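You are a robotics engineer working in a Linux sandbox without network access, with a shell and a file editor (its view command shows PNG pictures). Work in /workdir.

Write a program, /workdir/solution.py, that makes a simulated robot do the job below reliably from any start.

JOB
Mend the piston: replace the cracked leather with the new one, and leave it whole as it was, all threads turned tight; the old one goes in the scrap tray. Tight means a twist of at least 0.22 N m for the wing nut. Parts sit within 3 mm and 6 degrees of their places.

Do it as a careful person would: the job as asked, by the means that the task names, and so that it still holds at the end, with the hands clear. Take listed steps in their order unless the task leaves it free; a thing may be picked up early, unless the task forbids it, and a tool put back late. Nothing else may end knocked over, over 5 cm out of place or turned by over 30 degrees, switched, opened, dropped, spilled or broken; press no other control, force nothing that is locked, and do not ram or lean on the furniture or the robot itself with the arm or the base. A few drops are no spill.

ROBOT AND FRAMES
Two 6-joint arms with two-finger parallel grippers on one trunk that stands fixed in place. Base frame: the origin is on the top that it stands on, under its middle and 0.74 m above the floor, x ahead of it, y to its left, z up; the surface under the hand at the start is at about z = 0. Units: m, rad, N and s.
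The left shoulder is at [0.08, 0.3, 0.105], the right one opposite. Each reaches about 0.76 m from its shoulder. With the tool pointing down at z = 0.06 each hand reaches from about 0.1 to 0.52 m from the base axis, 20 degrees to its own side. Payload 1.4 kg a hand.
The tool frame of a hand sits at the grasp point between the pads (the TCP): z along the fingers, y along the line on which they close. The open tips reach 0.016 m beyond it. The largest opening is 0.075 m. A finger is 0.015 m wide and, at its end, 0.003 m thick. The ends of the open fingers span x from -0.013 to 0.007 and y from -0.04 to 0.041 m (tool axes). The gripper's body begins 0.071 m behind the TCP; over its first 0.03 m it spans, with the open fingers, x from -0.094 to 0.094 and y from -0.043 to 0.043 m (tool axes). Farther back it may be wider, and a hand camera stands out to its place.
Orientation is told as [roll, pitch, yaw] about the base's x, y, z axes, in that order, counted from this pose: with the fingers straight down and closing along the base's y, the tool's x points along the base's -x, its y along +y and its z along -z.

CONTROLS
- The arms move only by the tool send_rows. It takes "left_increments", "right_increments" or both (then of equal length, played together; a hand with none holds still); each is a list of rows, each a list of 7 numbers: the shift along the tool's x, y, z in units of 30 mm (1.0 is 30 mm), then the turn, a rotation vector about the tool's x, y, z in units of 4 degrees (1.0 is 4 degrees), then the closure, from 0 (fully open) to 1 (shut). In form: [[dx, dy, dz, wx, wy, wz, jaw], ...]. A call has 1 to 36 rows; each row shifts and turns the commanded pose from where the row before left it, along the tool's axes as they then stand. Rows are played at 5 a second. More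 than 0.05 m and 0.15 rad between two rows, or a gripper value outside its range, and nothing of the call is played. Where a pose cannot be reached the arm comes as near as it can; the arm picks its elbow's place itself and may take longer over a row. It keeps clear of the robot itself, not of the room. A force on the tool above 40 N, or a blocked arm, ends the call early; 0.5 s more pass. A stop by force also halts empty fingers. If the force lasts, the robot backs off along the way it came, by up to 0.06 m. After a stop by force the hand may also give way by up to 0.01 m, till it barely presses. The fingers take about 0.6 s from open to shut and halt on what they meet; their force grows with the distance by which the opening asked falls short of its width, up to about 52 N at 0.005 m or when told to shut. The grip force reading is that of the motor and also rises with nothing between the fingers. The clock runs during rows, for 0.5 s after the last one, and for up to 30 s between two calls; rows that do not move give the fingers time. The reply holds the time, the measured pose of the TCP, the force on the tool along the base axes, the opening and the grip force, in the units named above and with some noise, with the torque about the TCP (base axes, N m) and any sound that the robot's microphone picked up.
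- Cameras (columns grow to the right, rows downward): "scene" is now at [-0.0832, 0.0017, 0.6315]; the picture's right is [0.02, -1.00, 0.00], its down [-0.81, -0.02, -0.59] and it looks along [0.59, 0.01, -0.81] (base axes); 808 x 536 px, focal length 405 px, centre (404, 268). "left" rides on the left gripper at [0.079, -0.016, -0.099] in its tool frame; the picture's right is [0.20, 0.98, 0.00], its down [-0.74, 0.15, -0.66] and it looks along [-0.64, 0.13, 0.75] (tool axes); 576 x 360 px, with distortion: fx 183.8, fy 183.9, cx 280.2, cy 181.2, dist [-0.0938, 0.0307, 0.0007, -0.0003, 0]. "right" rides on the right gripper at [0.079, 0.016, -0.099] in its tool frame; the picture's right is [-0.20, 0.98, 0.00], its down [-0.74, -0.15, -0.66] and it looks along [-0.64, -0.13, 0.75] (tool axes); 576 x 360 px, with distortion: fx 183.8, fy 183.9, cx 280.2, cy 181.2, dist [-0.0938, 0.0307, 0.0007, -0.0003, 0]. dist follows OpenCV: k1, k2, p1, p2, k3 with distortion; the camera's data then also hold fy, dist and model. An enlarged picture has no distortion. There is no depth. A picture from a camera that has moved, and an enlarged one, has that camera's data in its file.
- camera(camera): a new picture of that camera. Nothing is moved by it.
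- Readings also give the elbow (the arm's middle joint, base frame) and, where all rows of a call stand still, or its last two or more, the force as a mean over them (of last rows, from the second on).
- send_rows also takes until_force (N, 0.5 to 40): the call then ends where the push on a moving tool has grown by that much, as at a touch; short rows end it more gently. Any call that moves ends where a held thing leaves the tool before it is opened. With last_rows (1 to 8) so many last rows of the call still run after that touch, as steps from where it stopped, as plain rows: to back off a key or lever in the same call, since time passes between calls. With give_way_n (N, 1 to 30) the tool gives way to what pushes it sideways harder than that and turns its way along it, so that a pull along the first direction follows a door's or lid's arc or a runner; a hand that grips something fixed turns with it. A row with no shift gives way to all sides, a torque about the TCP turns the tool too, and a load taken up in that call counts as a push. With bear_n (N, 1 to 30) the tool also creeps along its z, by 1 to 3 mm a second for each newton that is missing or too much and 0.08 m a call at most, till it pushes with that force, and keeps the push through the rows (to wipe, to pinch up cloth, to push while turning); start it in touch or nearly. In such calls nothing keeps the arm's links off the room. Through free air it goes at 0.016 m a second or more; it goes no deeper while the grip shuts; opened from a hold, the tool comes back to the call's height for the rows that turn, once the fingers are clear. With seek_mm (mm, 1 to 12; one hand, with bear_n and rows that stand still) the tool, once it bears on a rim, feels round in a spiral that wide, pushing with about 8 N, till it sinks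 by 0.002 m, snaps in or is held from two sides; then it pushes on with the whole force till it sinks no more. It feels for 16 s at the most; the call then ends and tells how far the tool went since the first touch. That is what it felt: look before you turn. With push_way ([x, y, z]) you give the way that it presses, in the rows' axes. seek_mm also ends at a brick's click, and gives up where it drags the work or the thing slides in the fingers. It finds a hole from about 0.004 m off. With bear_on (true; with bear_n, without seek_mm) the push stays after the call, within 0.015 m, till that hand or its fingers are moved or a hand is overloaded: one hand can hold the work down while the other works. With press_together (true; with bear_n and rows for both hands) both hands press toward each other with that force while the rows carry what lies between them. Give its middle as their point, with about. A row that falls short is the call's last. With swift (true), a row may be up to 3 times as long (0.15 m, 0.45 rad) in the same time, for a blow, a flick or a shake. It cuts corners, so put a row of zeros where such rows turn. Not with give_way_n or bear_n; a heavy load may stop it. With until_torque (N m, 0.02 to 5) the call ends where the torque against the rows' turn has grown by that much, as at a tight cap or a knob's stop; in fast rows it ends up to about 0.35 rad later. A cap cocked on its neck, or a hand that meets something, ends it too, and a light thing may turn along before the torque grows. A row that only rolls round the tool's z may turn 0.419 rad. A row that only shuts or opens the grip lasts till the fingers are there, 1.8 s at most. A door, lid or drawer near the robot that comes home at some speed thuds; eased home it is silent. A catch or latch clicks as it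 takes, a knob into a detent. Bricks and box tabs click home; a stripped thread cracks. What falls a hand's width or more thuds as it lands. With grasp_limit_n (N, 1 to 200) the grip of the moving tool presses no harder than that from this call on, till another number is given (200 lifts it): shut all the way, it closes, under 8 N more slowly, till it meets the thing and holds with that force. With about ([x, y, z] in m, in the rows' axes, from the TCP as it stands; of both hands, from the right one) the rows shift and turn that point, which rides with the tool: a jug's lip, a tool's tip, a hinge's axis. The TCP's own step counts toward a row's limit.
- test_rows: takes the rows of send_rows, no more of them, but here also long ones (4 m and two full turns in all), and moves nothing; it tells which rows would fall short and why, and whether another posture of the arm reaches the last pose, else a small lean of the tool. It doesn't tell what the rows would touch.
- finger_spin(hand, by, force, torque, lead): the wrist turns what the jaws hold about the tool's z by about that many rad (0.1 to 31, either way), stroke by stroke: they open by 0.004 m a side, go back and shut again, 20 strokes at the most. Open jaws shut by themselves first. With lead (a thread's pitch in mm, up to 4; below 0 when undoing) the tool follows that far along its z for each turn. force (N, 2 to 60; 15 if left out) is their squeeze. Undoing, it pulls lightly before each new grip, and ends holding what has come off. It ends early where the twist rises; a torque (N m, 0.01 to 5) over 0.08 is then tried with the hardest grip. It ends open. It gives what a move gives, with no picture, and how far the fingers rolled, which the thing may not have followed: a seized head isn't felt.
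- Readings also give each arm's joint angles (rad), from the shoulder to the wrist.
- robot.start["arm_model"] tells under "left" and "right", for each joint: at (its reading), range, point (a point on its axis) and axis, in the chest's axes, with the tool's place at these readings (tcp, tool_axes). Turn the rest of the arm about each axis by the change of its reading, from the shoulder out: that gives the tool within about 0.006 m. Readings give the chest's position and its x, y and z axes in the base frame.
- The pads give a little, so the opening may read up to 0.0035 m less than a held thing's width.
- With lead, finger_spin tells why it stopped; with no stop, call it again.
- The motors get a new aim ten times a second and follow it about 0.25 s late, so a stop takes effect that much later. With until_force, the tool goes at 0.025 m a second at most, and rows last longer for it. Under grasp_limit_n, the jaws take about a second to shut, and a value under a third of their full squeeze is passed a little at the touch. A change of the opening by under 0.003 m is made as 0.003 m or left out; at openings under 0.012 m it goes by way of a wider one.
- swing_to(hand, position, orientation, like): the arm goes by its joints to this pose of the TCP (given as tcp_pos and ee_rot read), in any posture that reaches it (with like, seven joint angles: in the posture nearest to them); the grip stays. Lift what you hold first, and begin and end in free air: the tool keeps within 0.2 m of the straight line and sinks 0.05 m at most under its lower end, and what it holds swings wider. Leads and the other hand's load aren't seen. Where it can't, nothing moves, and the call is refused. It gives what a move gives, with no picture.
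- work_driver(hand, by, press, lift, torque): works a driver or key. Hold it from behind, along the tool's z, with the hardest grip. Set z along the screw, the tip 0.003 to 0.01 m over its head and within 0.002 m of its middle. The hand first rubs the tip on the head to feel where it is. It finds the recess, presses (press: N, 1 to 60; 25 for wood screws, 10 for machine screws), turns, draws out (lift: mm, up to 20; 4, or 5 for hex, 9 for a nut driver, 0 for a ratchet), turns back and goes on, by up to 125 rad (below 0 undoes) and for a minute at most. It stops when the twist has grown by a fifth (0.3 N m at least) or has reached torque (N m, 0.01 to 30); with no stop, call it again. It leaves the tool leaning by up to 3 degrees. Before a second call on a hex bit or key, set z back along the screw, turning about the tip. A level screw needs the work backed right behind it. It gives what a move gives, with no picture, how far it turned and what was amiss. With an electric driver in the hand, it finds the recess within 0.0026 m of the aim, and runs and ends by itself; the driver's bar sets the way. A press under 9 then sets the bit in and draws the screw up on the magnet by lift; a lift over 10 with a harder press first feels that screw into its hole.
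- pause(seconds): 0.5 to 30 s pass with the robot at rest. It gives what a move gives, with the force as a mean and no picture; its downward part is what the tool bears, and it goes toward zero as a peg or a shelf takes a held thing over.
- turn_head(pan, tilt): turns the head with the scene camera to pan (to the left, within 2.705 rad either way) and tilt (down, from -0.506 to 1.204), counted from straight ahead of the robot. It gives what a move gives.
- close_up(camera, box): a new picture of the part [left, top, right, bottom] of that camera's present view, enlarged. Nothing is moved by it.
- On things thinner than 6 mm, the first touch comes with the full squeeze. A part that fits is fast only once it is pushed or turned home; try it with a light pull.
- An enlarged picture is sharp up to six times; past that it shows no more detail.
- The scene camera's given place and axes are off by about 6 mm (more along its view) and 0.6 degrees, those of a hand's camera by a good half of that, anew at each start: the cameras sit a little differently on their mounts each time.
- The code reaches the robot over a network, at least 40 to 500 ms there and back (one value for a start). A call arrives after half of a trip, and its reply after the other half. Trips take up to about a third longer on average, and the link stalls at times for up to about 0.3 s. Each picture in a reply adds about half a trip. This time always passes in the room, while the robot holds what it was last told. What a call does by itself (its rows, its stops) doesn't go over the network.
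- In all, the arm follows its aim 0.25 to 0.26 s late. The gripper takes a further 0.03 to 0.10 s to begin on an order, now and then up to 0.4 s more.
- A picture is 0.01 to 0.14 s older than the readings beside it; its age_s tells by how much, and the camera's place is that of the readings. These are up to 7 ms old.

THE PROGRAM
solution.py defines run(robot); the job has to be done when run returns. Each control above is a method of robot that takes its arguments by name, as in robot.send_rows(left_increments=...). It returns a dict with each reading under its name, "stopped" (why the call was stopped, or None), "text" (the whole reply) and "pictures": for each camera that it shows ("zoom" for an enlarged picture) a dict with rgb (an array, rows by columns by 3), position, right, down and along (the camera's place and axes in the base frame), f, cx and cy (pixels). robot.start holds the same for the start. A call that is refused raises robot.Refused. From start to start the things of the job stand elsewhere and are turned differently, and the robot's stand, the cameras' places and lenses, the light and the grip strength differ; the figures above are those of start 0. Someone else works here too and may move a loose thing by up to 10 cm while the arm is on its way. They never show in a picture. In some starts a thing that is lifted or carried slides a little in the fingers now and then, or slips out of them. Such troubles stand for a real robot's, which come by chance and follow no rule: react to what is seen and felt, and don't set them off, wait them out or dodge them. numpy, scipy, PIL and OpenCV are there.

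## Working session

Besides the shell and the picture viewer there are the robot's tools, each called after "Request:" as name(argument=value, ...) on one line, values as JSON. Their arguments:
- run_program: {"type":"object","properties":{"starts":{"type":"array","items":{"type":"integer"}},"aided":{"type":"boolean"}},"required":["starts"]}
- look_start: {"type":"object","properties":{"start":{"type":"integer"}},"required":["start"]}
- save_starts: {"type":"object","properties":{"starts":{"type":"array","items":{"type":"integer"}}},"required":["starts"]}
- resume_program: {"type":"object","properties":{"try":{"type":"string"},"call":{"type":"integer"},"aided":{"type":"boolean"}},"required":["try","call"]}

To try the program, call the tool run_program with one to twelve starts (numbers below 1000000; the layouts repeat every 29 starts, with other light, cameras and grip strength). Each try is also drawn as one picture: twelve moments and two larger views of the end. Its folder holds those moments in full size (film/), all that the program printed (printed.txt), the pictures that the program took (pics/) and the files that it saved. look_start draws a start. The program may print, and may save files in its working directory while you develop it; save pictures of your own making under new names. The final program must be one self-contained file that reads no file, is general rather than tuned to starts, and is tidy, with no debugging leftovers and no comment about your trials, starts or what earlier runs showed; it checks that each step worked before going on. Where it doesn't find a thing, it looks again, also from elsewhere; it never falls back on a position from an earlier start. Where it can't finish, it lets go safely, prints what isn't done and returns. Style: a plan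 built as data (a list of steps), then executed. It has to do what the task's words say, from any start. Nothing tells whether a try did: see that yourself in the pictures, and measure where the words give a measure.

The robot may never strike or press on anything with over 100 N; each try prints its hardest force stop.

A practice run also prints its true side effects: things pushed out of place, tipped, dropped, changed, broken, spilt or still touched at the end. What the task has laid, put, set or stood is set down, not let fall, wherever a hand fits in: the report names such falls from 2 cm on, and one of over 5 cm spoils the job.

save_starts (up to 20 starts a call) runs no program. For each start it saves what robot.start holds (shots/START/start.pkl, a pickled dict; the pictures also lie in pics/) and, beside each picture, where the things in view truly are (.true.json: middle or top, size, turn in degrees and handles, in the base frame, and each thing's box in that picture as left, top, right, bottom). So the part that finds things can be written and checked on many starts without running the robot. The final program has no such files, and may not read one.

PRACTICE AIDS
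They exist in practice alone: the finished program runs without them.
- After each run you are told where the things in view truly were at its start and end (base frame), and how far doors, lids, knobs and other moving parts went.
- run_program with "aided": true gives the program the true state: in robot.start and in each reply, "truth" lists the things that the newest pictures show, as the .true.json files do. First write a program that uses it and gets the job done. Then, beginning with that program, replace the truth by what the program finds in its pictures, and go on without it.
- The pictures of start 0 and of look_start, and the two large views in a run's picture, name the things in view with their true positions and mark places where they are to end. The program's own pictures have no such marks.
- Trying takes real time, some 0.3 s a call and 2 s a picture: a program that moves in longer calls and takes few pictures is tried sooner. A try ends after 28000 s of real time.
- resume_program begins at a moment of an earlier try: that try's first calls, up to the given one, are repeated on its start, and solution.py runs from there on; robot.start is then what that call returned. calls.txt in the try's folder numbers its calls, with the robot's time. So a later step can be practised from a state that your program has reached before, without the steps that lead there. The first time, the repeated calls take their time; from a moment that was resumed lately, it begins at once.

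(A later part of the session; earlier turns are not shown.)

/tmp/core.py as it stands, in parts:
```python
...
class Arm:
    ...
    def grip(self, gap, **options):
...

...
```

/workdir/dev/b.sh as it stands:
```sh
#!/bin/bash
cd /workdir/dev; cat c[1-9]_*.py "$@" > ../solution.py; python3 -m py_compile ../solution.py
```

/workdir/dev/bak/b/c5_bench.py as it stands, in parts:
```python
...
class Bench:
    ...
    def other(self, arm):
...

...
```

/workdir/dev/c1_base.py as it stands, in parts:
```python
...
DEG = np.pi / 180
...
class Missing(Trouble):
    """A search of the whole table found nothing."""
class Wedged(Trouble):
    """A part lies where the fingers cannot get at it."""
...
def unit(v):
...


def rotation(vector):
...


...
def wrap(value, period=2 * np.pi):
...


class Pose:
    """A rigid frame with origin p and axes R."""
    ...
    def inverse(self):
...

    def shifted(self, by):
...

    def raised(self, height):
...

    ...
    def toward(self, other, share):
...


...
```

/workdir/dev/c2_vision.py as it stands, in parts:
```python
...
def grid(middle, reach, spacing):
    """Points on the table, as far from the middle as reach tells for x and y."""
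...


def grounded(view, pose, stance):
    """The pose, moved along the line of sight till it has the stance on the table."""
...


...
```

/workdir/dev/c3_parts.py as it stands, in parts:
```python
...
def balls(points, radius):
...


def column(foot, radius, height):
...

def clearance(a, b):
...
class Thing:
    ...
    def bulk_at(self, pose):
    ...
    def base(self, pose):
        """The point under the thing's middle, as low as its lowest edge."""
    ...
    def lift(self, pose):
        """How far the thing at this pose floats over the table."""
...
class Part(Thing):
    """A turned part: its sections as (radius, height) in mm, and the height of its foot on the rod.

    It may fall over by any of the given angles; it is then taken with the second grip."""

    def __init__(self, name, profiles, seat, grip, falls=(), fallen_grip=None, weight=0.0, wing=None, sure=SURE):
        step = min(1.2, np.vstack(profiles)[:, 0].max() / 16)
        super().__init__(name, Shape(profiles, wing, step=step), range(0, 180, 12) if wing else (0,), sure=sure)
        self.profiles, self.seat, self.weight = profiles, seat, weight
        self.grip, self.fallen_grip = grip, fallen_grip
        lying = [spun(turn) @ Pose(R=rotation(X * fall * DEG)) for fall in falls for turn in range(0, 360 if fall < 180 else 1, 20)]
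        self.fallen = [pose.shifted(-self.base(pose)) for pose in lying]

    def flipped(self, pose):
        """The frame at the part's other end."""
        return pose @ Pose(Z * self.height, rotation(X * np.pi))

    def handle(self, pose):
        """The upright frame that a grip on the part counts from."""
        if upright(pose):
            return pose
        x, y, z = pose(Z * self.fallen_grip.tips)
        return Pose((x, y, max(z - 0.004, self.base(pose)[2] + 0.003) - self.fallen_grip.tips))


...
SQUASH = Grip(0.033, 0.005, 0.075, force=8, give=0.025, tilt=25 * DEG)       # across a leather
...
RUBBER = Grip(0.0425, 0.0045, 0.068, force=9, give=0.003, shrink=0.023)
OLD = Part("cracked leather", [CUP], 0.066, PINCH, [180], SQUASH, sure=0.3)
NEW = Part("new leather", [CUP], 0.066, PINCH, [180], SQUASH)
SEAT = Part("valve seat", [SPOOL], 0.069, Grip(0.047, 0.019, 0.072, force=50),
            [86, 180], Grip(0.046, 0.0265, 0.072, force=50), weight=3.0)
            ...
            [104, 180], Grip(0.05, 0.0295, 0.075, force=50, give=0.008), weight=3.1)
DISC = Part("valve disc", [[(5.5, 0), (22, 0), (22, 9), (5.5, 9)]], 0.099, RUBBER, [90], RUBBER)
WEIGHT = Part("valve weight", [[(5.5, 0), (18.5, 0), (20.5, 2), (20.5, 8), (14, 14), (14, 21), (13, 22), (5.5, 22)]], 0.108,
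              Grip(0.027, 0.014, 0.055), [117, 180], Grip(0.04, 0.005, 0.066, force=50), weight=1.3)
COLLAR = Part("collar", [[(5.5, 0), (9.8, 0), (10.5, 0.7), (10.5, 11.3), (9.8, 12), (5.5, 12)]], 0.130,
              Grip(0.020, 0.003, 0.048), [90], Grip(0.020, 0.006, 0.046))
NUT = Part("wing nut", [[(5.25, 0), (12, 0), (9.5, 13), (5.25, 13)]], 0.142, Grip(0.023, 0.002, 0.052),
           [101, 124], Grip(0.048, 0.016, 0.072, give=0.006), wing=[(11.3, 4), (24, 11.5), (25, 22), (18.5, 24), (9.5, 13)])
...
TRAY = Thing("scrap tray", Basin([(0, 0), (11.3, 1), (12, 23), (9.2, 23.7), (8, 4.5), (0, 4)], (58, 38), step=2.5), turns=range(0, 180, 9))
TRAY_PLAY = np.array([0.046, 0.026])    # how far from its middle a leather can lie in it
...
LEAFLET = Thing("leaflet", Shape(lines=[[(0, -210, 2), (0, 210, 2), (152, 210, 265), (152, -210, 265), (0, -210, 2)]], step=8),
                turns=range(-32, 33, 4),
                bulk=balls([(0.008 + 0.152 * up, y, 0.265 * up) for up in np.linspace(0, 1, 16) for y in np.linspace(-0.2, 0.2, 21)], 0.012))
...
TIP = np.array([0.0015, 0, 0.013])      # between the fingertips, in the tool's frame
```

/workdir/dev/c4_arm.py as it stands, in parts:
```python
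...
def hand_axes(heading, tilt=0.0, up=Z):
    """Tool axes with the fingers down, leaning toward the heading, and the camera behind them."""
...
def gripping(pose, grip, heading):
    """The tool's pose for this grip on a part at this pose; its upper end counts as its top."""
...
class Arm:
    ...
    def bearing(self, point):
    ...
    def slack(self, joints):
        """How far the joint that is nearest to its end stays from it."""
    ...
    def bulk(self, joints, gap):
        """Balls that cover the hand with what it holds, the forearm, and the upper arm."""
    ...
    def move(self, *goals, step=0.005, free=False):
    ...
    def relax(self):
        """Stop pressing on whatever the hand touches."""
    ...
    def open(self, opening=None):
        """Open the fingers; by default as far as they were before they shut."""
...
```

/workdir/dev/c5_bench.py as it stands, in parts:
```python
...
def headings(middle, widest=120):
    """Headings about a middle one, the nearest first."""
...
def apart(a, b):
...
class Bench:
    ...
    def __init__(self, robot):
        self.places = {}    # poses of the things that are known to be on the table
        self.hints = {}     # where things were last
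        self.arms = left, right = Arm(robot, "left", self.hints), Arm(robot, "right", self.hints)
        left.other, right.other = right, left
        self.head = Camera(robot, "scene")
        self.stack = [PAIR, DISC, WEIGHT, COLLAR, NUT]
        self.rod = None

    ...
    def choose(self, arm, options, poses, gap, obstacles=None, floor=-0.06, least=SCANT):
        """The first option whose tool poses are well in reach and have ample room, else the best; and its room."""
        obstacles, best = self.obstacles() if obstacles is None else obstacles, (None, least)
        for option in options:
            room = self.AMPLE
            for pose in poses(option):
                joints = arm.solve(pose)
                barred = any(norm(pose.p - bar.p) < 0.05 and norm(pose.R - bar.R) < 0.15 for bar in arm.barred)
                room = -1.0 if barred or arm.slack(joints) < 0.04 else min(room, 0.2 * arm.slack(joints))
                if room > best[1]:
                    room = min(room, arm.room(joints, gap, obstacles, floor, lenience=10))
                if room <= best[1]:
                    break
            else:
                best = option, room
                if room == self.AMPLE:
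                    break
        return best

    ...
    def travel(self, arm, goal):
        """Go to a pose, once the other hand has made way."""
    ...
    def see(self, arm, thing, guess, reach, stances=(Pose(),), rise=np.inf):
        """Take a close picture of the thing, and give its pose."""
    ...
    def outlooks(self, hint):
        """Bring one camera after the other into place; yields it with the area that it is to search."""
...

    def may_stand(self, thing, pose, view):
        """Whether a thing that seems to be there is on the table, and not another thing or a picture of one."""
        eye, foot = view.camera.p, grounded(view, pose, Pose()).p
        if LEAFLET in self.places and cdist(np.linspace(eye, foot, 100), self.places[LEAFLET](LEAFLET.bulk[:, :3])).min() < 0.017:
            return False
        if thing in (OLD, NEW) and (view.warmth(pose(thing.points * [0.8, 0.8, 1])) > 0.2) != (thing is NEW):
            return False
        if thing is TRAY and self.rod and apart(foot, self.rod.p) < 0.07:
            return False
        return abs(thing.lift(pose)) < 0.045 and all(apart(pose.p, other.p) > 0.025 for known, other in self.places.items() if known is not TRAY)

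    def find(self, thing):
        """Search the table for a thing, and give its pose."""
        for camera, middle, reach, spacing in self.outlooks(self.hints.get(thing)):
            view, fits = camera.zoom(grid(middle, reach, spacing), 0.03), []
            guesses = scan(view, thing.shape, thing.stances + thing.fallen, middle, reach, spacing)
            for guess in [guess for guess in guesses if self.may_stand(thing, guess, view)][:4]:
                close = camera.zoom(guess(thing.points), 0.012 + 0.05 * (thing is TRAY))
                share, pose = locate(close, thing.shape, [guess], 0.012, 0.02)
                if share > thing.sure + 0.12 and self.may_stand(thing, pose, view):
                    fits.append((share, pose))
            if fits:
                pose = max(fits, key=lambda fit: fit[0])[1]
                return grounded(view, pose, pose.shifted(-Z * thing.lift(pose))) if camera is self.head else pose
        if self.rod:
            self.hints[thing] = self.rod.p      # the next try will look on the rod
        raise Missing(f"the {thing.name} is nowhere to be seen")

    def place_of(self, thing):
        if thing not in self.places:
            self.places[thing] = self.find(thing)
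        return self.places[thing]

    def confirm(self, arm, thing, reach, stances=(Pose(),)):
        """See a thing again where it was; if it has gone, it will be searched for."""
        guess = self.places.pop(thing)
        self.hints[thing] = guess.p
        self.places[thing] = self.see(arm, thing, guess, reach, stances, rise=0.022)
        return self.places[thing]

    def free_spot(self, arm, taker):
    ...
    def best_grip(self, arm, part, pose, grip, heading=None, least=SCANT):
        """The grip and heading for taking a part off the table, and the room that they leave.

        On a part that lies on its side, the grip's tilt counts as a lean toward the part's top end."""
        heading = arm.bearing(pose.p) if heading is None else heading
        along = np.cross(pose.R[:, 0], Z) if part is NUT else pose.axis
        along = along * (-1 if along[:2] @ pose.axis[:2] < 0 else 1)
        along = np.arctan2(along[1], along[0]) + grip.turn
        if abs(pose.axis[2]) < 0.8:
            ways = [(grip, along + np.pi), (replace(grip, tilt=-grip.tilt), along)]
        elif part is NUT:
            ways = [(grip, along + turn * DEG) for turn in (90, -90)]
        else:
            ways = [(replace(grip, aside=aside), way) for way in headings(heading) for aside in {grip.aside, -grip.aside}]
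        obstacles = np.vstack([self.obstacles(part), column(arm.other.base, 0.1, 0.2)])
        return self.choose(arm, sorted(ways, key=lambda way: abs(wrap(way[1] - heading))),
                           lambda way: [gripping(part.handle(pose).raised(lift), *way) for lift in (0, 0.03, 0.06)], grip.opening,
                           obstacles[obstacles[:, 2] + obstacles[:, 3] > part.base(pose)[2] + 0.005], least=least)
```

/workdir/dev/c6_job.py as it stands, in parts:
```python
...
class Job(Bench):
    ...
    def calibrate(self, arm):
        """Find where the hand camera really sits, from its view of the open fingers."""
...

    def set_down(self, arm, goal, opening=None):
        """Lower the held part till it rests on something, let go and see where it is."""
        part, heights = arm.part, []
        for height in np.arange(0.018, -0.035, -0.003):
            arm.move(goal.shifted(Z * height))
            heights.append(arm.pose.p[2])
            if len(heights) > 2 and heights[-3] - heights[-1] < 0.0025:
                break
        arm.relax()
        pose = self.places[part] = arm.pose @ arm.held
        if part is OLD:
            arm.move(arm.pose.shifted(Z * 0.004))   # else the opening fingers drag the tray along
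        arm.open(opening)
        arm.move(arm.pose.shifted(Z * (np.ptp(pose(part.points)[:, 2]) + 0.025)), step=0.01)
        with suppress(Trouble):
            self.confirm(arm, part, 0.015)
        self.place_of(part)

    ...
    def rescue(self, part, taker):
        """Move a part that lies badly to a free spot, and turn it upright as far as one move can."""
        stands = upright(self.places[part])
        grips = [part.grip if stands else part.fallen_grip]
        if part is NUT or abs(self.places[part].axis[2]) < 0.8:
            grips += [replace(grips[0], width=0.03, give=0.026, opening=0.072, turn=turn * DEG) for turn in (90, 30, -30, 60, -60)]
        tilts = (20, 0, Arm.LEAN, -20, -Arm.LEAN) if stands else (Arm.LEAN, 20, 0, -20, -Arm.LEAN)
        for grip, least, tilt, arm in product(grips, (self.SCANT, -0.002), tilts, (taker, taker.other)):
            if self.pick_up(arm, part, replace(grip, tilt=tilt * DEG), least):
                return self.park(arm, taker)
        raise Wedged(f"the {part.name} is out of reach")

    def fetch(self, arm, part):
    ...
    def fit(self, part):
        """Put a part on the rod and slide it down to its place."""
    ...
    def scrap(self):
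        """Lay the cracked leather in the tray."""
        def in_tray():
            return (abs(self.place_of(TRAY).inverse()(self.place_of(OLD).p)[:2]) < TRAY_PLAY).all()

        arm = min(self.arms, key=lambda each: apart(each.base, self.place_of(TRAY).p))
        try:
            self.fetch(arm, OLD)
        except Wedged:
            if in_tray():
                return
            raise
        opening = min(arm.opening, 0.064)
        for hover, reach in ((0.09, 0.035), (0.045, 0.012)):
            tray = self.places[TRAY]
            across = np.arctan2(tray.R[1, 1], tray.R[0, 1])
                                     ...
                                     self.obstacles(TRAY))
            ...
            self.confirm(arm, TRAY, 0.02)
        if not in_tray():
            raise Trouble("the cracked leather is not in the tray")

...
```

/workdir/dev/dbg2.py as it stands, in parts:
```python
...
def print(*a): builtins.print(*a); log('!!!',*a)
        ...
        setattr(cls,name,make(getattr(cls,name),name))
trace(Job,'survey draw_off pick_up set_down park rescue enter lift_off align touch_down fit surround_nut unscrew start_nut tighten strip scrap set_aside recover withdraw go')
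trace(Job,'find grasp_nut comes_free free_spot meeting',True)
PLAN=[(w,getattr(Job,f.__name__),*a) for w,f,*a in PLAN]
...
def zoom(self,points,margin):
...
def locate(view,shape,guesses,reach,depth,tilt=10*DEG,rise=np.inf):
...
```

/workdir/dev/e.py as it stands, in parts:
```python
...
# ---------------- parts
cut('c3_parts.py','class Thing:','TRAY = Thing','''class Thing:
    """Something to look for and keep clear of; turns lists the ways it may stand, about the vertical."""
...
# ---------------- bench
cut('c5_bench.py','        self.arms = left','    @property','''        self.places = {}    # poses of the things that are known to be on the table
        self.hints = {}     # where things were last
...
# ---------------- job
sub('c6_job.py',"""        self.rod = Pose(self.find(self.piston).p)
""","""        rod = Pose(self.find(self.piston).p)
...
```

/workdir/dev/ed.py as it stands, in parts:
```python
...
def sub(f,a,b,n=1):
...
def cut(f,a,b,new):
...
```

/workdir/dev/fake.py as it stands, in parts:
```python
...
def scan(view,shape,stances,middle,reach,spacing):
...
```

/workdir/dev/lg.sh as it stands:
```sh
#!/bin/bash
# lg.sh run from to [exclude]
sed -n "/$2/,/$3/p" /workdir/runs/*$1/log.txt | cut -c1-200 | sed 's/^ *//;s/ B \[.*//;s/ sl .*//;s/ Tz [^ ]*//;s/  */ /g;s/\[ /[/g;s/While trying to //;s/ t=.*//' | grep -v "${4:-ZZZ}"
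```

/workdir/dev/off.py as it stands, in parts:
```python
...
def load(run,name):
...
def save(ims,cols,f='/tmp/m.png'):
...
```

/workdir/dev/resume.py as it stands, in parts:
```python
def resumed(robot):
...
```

View /tmp/m.png

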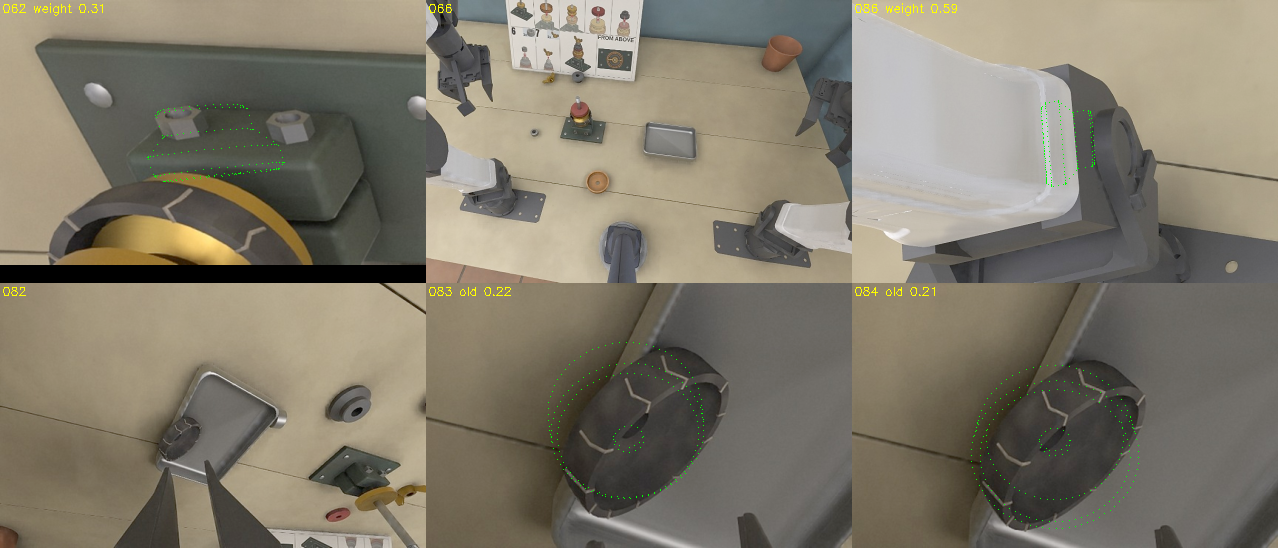

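```bash
cd /workdir/dev; python3 - <<'E'
from ed import *
# leaning poses
sub('c3_parts.py','PINCH, [180], SQUASH, sure=0.3)','PINCH, [28, 152, 180], SQUASH, sure=0.3)')
sub('c3_parts.py','PINCH, [180], SQUASH)','PINCH, [28, 152, 180], SQUASH)')
sub('c3_parts.py','RUBBER, [90], RUBBER)','RUBBER, [25, 90], RUBBER)')
sub('c3_parts.py','It may fall over by any of the given angles; it is then taken with the second grip.','It may lean or fall over by any of the given angles; once fallen, it is taken with the second grip.')
# the search
sub('c5_bench.py','''        self.hints = {}     # where things were last
''','''        self.hints = {}     # where things were last
        self.finds = {}     # where searches have found them so far
''')
cut('c5_bench.py','''    def may_stand(''','''        if thing in (OLD, NEW)''','''    def may_stand(self, thing, pose, view):
        """Whether a thing that seems to be there is on the table, and not an arm, another thing or a picture of one."""
        eye, foot = view.camera.p, grounded(view, pose, Pose()).p
        sight = balls(np.linspace(eye, foot + unit(eye - foot) * 0.03, 100), 0)
        if LEAFLET in self.places and clearance(sight, LEAFLET.bulk_at(self.places[LEAFLET])) < 0.004:
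            return False
        if any(clearance(sight, np.vstack(arm.bulk(arm.joints, arm.gap)[1:])) < -0.025 for arm in self.arms):
            return False
''')
cut('c5_bench.py','''    def find(self''','''    def place_of''','''    def find(self, thing):
        """Search the table for a thing, and give its pose. Where it was found before, it has to show more clearly."""
        hint, finds = self.hints.get(thing), self.finds.setdefault(thing, [])
        for camera, middle, reach, spacing in self.outlooks(hint):
            view, fits = camera.zoom(grid(middle, reach, spacing), 0.03), []
            guesses = scan(view, thing.shape, thing.stances + thing.fallen * (hint is not None), middle, reach, spacing)
            for guess in [guess for guess in guesses if self.may_stand(thing, guess, view)][:4]:
                close = camera.zoom(guess(thing.points), 0.012 + 0.05 * (thing is TRAY))
                share, pose = locate(close, thing.shape, [guess], 0.012, 0.02)
                share -= 0.07 * sum(apart(pose.p, earlier) < 0.025 for earlier in finds)
                if share > thing.sure + 0.12 and self.may_stand(thing, pose, view):
                    fits.append((share, pose))
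            if fits:
                pose = max(fits, key=lambda fit: fit[0])[1]
                finds.append(pose.p)
                return grounded(view, pose, pose.shifted(-Z * thing.lift(pose))) if camera is self.head else pose
        finds.clear()
        if self.rod:
            self.hints[thing] = self.rod.p      # the next try will look on the rod
        raise Missing(f"the {thing.name} is nowhere to be seen")

''')
sub('c5_bench.py','''    def confirm(self, arm, thing, reach, stances=(Pose(),)):
        """See a thing again where it was; if it has gone, it will be searched for."""
        guess = self.places.pop(thing)
        self.hints[thing] = guess.p
        self.places[thing] = self.see(arm, thing, guess, reach, stances, rise=0.022)
        return self.places[thing]
''','''    def forget(self, thing):
        """Have a thing searched for when it is next needed; gives the pose that it had."""
        self.hints[thing] = self.places[thing].p
        return self.places.pop(thing)

    def confirm(self, arm, thing, reach, stances=(Pose(),)):
        """See a thing again where it was; if it has gone, it will be searched for."""
        self.places[thing] = self.see(arm, thing, self.forget(thing), reach, stances, rise=0.022)
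        return self.places[thing]

    def in_tray(self, part):
        middle = self.place_of(part)(Z * part.height / 2)
        return (abs(self.place_of(TRAY).inverse()(middle)[:2]) < TRAY_PLAY).all()

    def hurdles(self, arm, part, pose):
        """What the hand has to keep clear of on its way to a part at this pose."""
        obstacles = np.vstack([self.obstacles(part), column(arm.other.base, 0.1, 0.2)])
        return obstacles[obstacles[:, 2] + obstacles[:, 3] > part.base(pose)[2] + 0.005]
''')
cut('c5_bench.py','''        obstacles = np.vstack([self.obstacles(part), column(arm.other.base, 0.1, 0.2)])
        return self.choose''',None,'''        return self.choose(arm, sorted(ways, key=lambda way: abs(wrap(way[1] - heading))),
                           lambda way: [gripping(part.handle(pose).raised(lift), *way) for lift in (0, 0.03, 0.06)], grip.opening,
                           self.hurdles(arm, part, pose), least=least)


''')
sub('c5_bench.py','''                room = -1.0 if barred or arm.slack(joints) < 0.04 else''','''                sunk = pose(arm.BODY[:, :3])[:, 2].min() < 0.002
                room = -1.0 if barred or sunk or arm.slack(joints) < 0.04 else''')
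# lowering and raking
cut('c6_job.py','''    def set_down(''','''        arm.relax()''','''    def lower(self, arm, goal):
        """Go down toward the goal and beyond till the hand stops sinking; gives the pose that it then presses toward."""
        heights = []
        for height in np.arange(0.018, -0.035, -0.003):
            arm.move(goal.shifted(Z * height))
            heights.append(arm.pose.p[2])
            if len(heights) > 2 and heights[-3] - heights[-1] < 0.0025:
                break
        return goal.shifted(Z * height)

    def set_down(self, arm, goal, opening=None):
        """Lower the held part till it rests on something, let go and see where it is."""
        part = arm.part
        self.lower(arm, goal)
''')
sub('c6_job.py','''        raise Wedged(f"the {part.name} is out of reach")
''','''        if self.in_tray(part) or not any(self.rake(arm, part) for arm in (taker, taker.other)):
            self.forget(part)
            raise Wedged(f"the {part.name} is out of reach")

    def rake(self, arm, part):
        """Press the shut fingertips on a part that they cannot get around and draw it into the open; tells whether the arm can."""
        pose = self.places[part]
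        obstacles = self.hurdles(arm, part, pose)
        pulls = [rotation(Z * way * DEG) @ X * 0.045 for way in range(0, 360, 30)]
        pulls.sort(key=lambda pull: -clearance(balls([part.base(pose) + pull], 0), obstacles))

        def stroke(way):
            pull, behind, lean, heading = way
            R = rotation(unit(np.cross(Z, pull)) * lean * DEG) @ hand_axes(heading)
            top = Pose(np.r_[(part.base(pose) - pull * behind)[:2], pose(part.points)[:, 2].max()] - R @ TIP, R)
            return [top.shifted(pull / 2 + Z * 0.03), top, top.shifted(pull)]

        way, _ = self.choose(arm, product(pulls[:3], (0.2, 0), (45, 30), headings(arm.bearing(pose.p), 90)), stroke, 0, obstacles, least=0)
        if way is None:
            return False
        arm.open(0.001)
        for reach in (0.03, 0.012):
            self.travel(arm, stroke(way)[0])
            pose = self.confirm(arm, part, reach)
        pull, pressed = way[0], self.lower(arm, stroke(way)[1])
        self.places[part] = pose.shifted(pull)
        arm.move(pressed, pressed.shifted(pull), pressed.shifted(pull + Z * 0.045))
        self.confirm(arm, part, 0.04)
        return True
''')
sub('c6_job.py','''        def in_tray():
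            return (abs(self.place_of(TRAY).inverse()(self.place_of(OLD).p)[:2]) < TRAY_PLAY).all()

''','')
sub('c6_job.py','if in_tray():','if self.in_tray(OLD):')
sub('c6_job.py','if not in_tray():','if not self.in_tray(OLD):')
sub('dbg2.py',"'survey draw_off","'survey rake draw_off")
E
./b.sh dbg2.py; timeout 300 python3 fake.py "range(0,3)" 2>&1 | tail -3
grep -n "DROP" ../runs/055_start23[568]/log.txt | cut -c18-110; for s in 235 236 238; do grep -h "> find\|< find\|> fit valve [sw]" ../runs/055_start$s/log.txt | tr -s ' ' | cut -c1-44 | tr '\n' ';' | cut -c1-900; echo; done; ./lg.sh 055_start236 "> survey" "Not done" | grep -A60 "> set_down" | grep -E "see [0-9]+ (disc|weight|collar|nut) 0.[6-9]" | awk '{k[$3]=$0} END{for(i in k) print substr(k[i],1,50)}'
```

```text
0 OK t 1025 calls 513 pics 156 cpu 14 (0.024, 'piston') ([280, -40, 180], 0, 0) 0 1
1 OK t 1042 calls 530 pics 156 cpu 14 (0.016, 'leaflet') ([280, -40, 180], 0, 0) 0 1
2 OK t 1008 calls 501 pics 156 cpu 13 (0.023, 'piston') ([280, -40, 180], 0, 0) 0 1
235/log.txt:188:      DROP collar P[289 142 199]
235/log.txt:317:     DROP cracked leather P[ 319 -176  115]
235/log.txt:341:     DROP cracked leather P[ 320 -171   94]
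236/log.txt:185:      DROP collar P[296 255 178]
236/log.txt:283:     DROP valve seat in the cracked leather P[300 -11 252]
238/log.txt:158:      DROP wing nut P[279 273 190]
238/log.txt:224:      DROP valve weight P[330 204 208]
238/log.txt:338:     DROP cracked leather P[ 308 -276  136]
 > find piston t=0/23; < find P[300 153 0]; > find scrap tray t=26/73; < find P[ 303 -107 1]; > find new leather t=26/149; < find P[163 147 0]; > find collar t=361/483; < find P[395 16 -13]; > find cracked leather t=538/731; < find P[ 289 -245 2]; > find cracked leather t=571/764; > find cracked leather t=932/1108; < find P[251 -33 -26]; > find cracked leather t=1105/1317; > find cracked leather t=1468/1672; > find cracked leather t=1810/1991; > find cracked leather t=2155/2301; < find P[251 -32 -26];

 > find piston t=0/36; < find P[288 144 0]; > find scrap tray t=29/90; < find P[ 369 -102 2]; > find new leather t=29/181; < find P[172 143 0]; > find wing nut t=319/460; < find P[322 277 8]; > find collar t=360/509; < find P[194 316 10]; > find valve seat in the cracked leather t=; > find valve seat t=1465/2118; < find P[ 125 -239 22]; > find cracked leather t=1570/2277; < find P[314 3 16]; > fit valve seat t=1742/2467; > fit valve seat t=1746/2470; > fit valve seat t=1746/2471; > fit valve seat t=1746/2473; > fit valve seat t=1746/2475; > fit valve seat t=1746/2477; > fit valve seat t=1746/2478; > fit valve seat t=1746/2480;

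 > find piston t=0/38; < find P[297 151 0]; > find scrap tray t=31/92; < find P[290 -97 2]; > find new leather t=31/179; < find P[146 80 0]; > find wing nut t=330/468; < find P[472 297 12]; > find valve weight t=468/661; < find P[122 355 22]; > find cracked leather t=679/978; < find P[ 368 -266 8]; > fit valve seat t=813/1140; > fit valve weight t=924/1278; > fit valve weight t=924/1282; > fit valve weight t=924/1285; > fit valve weight t=924/1289; > fit valve weight t=924/1294; > fit valve weight t=924/1299; > fit valve weight t=924/1304; > fit valve weight t=924/1306;

see 063 weight 0.88 at [218.9 21.5 1.1] d [-2.2 -1
see 069 disc 0.70 at [278.5 378.4 -1.9] d [-0.3 -0
```

```bash
cd /workdir/dev; cat > h2.py <<'E'

_whole=run
CASES={2339:([],{NEW:(.155,.144),SEAT:(.241,.391),DISC:(.398,.243),WEIGHT:(.207,.035),COLLAR:(.246,-.039),NUT:(.298,.301)},(.293,-.107,172),{OLD:(.32,-.17)},[7]),
 1760:([NEW],{DISC:(.278,.378),WEIGHT:(.219,.021),NUT:(.322,.277),COLLAR:(.194,.316)},(.37,-.1,90),{SEAT:(.2,-.2)},[9]),
 943:([NEW,SEAT,DISC],{COLLAR:(.259,.286)},(.284,-.094,90),{WEIGHT:(.33,.204),NUT:(.47,.3)},[11,12,13])}
def run(robot):
    resumed(robot); stack,places,tray,hints,steps=CASES[min(CASES,key=lambda t:abs(t-robot.start['t']))]
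    def setup(job):
        job.main,job.helper=job.arms
        for pose in scan(job.head.whole, LEAFLET.shape, LEAFLET.stances, (0.45, 0), (0.15, 0.42), 0.06)[:1]:
            job.places[LEAFLET] = grounded(job.head.whole, pose, Pose(R=pose.R))
        job.rod=Pose((.29,.15,0)); job.stack=stack; job.joined=False
        for t,p in places.items(): job.places[t]=Pose((*p,0)); job.hints[t]=np.array([*p,0])
        job.places[TRAY]=Pose((*tray[:2],0),rotation(Z*tray[2]*DEG))
        for t,p in hints.items(): job.hints[t]=np.array([*p,0])
        for a in job.arms: a.open(.075); job.calibrate(a)
    PLAN[:]=[('setup',setup)]+[PLAN[k] for k in steps]+PLAN[-1:]; _whole(robot)
E
./b.sh dbg2.py resume.py h2.py; for s in 235 236 238; do tail -1 ../runs/055_start$s/calls.txt; done; grep -n " 57[0-9]\.. s" ../runs/055_start235/calls.txt | head -3
```

```text
1092 2339.3 s send_rows
559 1760.1 s send_rows
424 943.0 s send_rows
265:265 570.8 s send_rows
266:266 574.1 s send_rows
267:267 574.2 s close_up
```

Request:
resume_program(try="055_start236", call=559)

```text
start 236: the program ran to its end; ended at 2751 s after 274 calls; force stops 0; side effects: none; picture: runs/056_start236/film.png
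truly, at the start (base frame, m): new leather middle [0.172, 0.151, 0.008], turned 138.0 degrees; brass valve seat middle [0.29, 0.15, 0.084], turned -90.0 degrees; red valve disc middle [0.29, 0.15, 0.104], turned -90.0 degrees; iron valve weight middle [0.29, 0.15, 0.119], turned -90.0 degrees; steel collar middle [0.29, 0.15, 0.136], turned -90.0 degrees; wing nut middle [0.29, 0.15, 0.154], turned -90.0 degrees; cracked leather middle [0.29, 0.15, 0.073], turned -90.0 degrees; scrap top [0.37, -0.1, 0.004], turned -90.0 degrees; piston leaflet middle [0.571, 0.173, 0.133], turned -96.0 degrees; scrap tray middle [0.37, -0.1, 0.012], turned -90.0 degrees; seedling pot middle [0.65, -0.44, 0.043], turned 0.0 degrees
truly, at the end (base frame, m): 
While trying to fit the valve seat: the valve seat is out of reach.
While trying to fit the valve seat: the valve seat is out of reach.
While trying to fit the valve seat: the valve seat is out of reach.
While trying to fit the valve seat: the valve seat is out of reach.
While trying to fit the valve seat: the valve seat is nowhere to be seen.
While trying to fit the valve seat: the valve seat is out of reach.
While trying to fit the valve seat: the valve seat is out of reach.
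While trying to fit the valve seat: the valve seat is out of reach.
Not done: fit the valve seat; take the hands clear.
```

Request:
resume_program(try="055_start238", call=424)

```text
start 238: the program ran to its end; ended at 1604 s after 340 calls; force stops 0; side effects: none; picture: runs/057_start238/film.png
truly, at the start (base frame, m): new leather middle [0.141, 0.081, 0.008], turned -128.0 degrees; brass valve seat middle [0.29, 0.15, 0.084], turned -90.0 degrees; red valve disc middle [0.29, 0.15, 0.104], turned -90.0 degrees; iron valve weight middle [0.29, 0.15, 0.119], turned -90.0 degrees; steel collar middle [0.29, 0.15, 0.136], turned -90.0 degrees; wing nut middle [0.29, 0.15, 0.154], turned -90.0 degrees; cracked leather middle [0.29, 0.15, 0.073], turned -90.0 degrees; scrap top [0.283, -0.094, 0.004], turned -90.0 degrees; piston leaflet middle [0.594, 0.235, 0.133], turned -90.0 degrees; scrap tray middle [0.283, -0.094, 0.012], turned -90.0 degrees; seedling pot middle [0.65, -0.44, 0.043], turned 0.0 degrees
truly, at the end (base frame, m): new leather middle [0.29, 0.149, 0.074], turned -73.0 degrees; brass valve seat middle [0.29, 0.149, 0.085], turned -17.0 degrees; red valve disc middle [0.29, 0.149, 0.104], turned -90.0 degrees; iron valve weight middle [0.291, 0.15, 0.12], turned 67.0 degrees; steel collar middle [0.291, 0.15, 0.137], turned -3.0 degrees; wing nut middle [0.29, 0.15, 0.163], turned -77.0 degrees; cracked leather middle [0.283, -0.091, 0.012], turned 170.0 degrees; scrap top [0.284, -0.094, 0.004], turned -90.0 degrees; scrap tray middle [0.284, -0.094, 0.012], turned -90.0 degrees; piston leaflet middle [0.596, 0.234, 0.133], turned -90.0 degrees; seedling pot middle [0.65, -0.44, 0.043], turned 0.0 degrees
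While trying to start the wing nut on its thread: the fingers did not close on the part.
While trying to start the wing nut on its thread: the wing nut is not where it was expected.
While trying to start the wing nut on its thread: stopped in row 3 (left hand): the held thing left the tool; the commanded pose is now the measured one.
While trying to start the wing nut on its thread: the fingers did not close on the part.
While trying to start the wing nut on its thread: the wing nut is not where it was expected.
The piston is mended.
```

Request:
resume_program(try="055_start235", call=1092)

```text
start 235: the program ran to its end; ended at 4290 s after 371 calls; force stops 0; side effects: none; picture: runs/058_start235/film.png
truly, at the start (base frame, m): new leather middle [0.155, 0.144, 0.008], turned 155.0 degrees; brass valve seat middle [0.29, 0.15, 0.084], turned -90.0 degrees; red valve disc middle [0.29, 0.15, 0.104], turned -90.0 degrees; iron valve weight middle [0.29, 0.15, 0.119], turned -90.0 degrees; steel collar middle [0.29, 0.15, 0.136], turned -90.0 degrees; wing nut middle [0.29, 0.15, 0.154], turned -90.0 degrees; cracked leather middle [0.29, 0.15, 0.073], turned -90.0 degrees; scrap top [0.293, -0.107, 0.004], turned 172.0 degrees; piston leaflet middle [0.564, 0.289, 0.133], turned -83.0 degrees; scrap tray middle [0.293, -0.107, 0.012], turned 172.0 degrees; seedling pot middle [0.65, -0.44, 0.043], turned 0.0 degrees
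truly, at the end (base frame, m): new leather middle [0.155, 0.144, 0.008], turned 155.0 degrees; brass valve seat middle [0.238, 0.391, 0.015], turned 19.0 degrees; red valve disc middle [0.398, 0.243, 0.005], turned -66.0 degrees; iron valve weight middle [0.207, 0.035, 0.011], turned -119.0 degrees; steel collar middle [0.246, -0.039, 0.011], turned 10.0 degrees; wing nut middle [0.298, 0.301, 0.012], turned 178.0 degrees; cracked leather middle [0.296, -0.147, 0.026], turned -122.0 degrees; scrap top [0.293, -0.107, 0.004], turned 172.0 degrees; scrap tray middle [0.293, -0.107, 0.012], turned 172.0 degrees; piston leaflet middle [0.571, 0.288, 0.133], turned -84.0 degrees; seedling pot middle [0.65, -0.44, 0.043], turned 0.0 degrees
While trying to put the cracked leather in the scrap tray: the cracked leather is out of reach.
While trying to put the cracked leather in the scrap tray: the cracked leather is not where it was expected.
While trying to put the cracked leather in the scrap tray: the cracked leather is not where it was expected.
While trying to put the cracked leather in the scrap tray: the cracked leather is not where it was expected.
While trying to put the cracked leather in the scrap tray: the fingers did not close on the part.
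While trying to put the cracked leather in the scrap tray: the cracked leather is not where it was expected.
While trying to put the cracked leather in the scrap tray: the cracked leather is not where it was expected.
While trying to put the cracked leather in the scrap tray: the cracked leather is not where it was expected.
Not done: put the cracked leather in the scrap tray; take the hands clear.
```

```bash
cd /workdir/dev; ./lg.sh 056_start236 "> fit" "out of reach" | grep -v "> pick_up\|^mv" | cut -c1-100 | head -12; echo; ./lg.sh 058_start235 "> scrap" "Not done" | grep "< find\|!!!\|old 0.[4-9]\|> rake" | cut -c1-80 | head -34; ./lg.sh 058_start235 "> scrap" "out of reach" | head -12 | cut -c1-80
```

```text
> fit valve seat
> find valve seat
see 003 seat 0.53 at [331.4 -90.3 37.5] d [-10. 2.7 13.1] ax [1.2 -1.7]
> go left P[250 389 160]
> go right P[250 -389 160]
see 005 seat 0.53 at [330.2 -90.2 38.9] d [-11.1 2.8 14.5] ax [1.4 -1.5]
see 007 seat 0.81 at [128.9 -243.9 10.6] d [-0.8 2.1 -0.6] ax [-0. 0.1]
see 008 seat 0.31 at [140.7 -321.2 -12.5] d [10.2 -14.3 0.3] ax [0.5 1. ]
see 009 seat 0.25 at [120.6 -270.3 28.4] d [2.5 8.3 3.7] ax [1.4 -0.7]
< find P[125 -239 22]
> rescue valve seat left
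> rake left valve seat

see 010 old 0.41 at [313.6 -150.5 17. ] d [-0.2 0.2 -0.7] ax [-0.6 -0.4]
see 012 old 0.41 at [305.8 -149.2 26.1] d [1.5 -0.4 -5.1] ax [-3.9 2.7]
see 015 old 0.40 at [312.4 -149.7 18.9] d [-0.6 -0.1 -2.2] ax [-0.2 0.4]
see 035 old 0.47 at [454.7 427.5 13.8] d [-0.3 2.1 0.6] ax [-1.9 -0.6]
see 036 old 0.40 at [459.9 454. 8.5] d [-2.2 2.4 2.1] ax [-0.3 1.3]
< find P[455 428 13]
> rake right cracked leather
> rake left cracked leather
see 037 old 0.69 at [483.1 388.3 -12. ] d [-44.4 -30.3 -9. ] ax [0.3 0.1]
see 038 old 0.68 at [470.7 379.1 1.9] d [-6.7 19. 5.1] ax [-0.3 0.7]
see 039 old 0.74 at [512.3 357.4 -18. ] d [-35.2 -80.6 25.3] ax [0.7 0.1]
> rake right cracked leather
> rake left cracked leather
see 045 old 0.46 at [490.5 359.2 0.2] d [-1.3 1.3 0.6] ax [-0.2 -0.7]
see 047 old 0.44 at [485. 355.4 1. ] d [0.2 -0.6 -0.1] ax [0.4 0.2]
< find P[479 352 13]
!!! put the cracked leather in the scrap tray: the cracked leather is out of rea
> rake right cracked leather
> rake left cracked leather
see 050 old 0.43 at [437.7 410.8 35.5] d [67.6 8.5 12.1] ax [-0.2 3.1]
> rake right cracked leather
> rake left cracked leather
see 054 old 0.48 at [448.9 455.3 20.4] d [40.3 -23.9 23.8] ax [3.7 2.8]
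> rake right cracked leather
> rake left cracked leather
!!! put the cracked leather in the scrap tray: the cracked leather is not where 
see 062 old 0.45 at [490.8 359.5 -0.2] d [-1.6 1.7 0.9] ax [-0.2 -0.9]
see 064 old 0.40 at [491.9 387.3 -9.6] d [1.8 -2.9 -1.3] ax [0.3 0.3]
see 065 old 0.43 at [483.9 354.6 2.4] d [-3.1 4.4 2.1] ax [0.7 0.6]
see 076 old 0.40 at [313.6 -150.2 17.2] d [-0. 0.1 -0.9] ax [-0.1 -0.3]
see 078 old 0.42 at [310.9 -150.7 18.6] d [0.8 -0.9 -7.2] ax [-10. 2.7]
see 083 old 0.40 at [313.5 -150.1 17.4] d [0.5 0.1 1. ] ax [1. -0.2]
see 085 old 0.40 at [313.5 -148.6 15.2] d [1.9 -1.5 1.1] ax [3.3 1. ]
see 086 old 0.40 at [306.8 -149.5 24.6] d [3.4 -0.9 -13. ] ax [-3.9 2.4]
> scrap
> find cracked leather
> go left P[250 389 160]
mv l 3 P[250 389 160] err [1.5 2.2 0.4] 0.0 F [1.3 -0.1 1. ] gap 74.5
> go right P[239 -210 140]
mv r 12 P[239 -210 140] err [-5.4 1.1 -1.3] 1.2 F [-0.1 -0.7 -0.7] gap 75.0
see 003 old 0.29 at [289.3 -157.8 11.1] d [-4.3 -5.7 -2.9] ax [0.4 -0.6]
see 004 old 0.31 at [290.2 -157.5 9.4] d [-5.2 -4.1 -3.5] ax [0.4 1.7]
see 005 old 0.28 at [284.6 -152.1 30.4] d [1.5 -1. 1.3] ax [-0.6 -0.3]
see 006 old 0.26 at [298.5 -150.5 0.2] d [-16.5 -7. -10.6] ax [0.8 -1.4]
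> go right P[250 -389 160]
mv r 12 P[250 -389 160] err [-3.5 -2.9 0.4] 1.1 F [-0.6 1.1 -1.5] gap 75.0
```

```bash
cd /workdir/dev; python3 ov.py 058_start235 3 426 5 10 35 37 38 45; cp /tmp/m.png /tmp/m1.png;  python3 ov.py 056_start236 3 426 6 7; python3 -c "
from PIL import Image
a,b=Image.open('/tmp/m1.png'),Image.open('/tmp/m.png'); m=Image.new('RGB',(1278,a.height+b.height)); m.paste(a,(0,0)); m.paste(b,(0,a.height)); m.save('/tmp/m.png')
import pickle,numpy as np
np.set_printoptions(precision=3,suppress=True)
for r,k in (('056_start236','007'),('058_start235','010')):
    f=pickle.load(open('/workdir/runs/%s/shots.pkl'%r,'rb'))[k]['fits'][0]; print(f[:3],f[3][:,2])"
```

```text
('seat', 0.8116072114128684, array([ 0.129, -0.244,  0.011])) [-0.068 -0.995  0.076]
('old', 0.4090594538605549, array([ 0.314, -0.15 ,  0.017])) [ 0.299 -0.379 -0.876]
```

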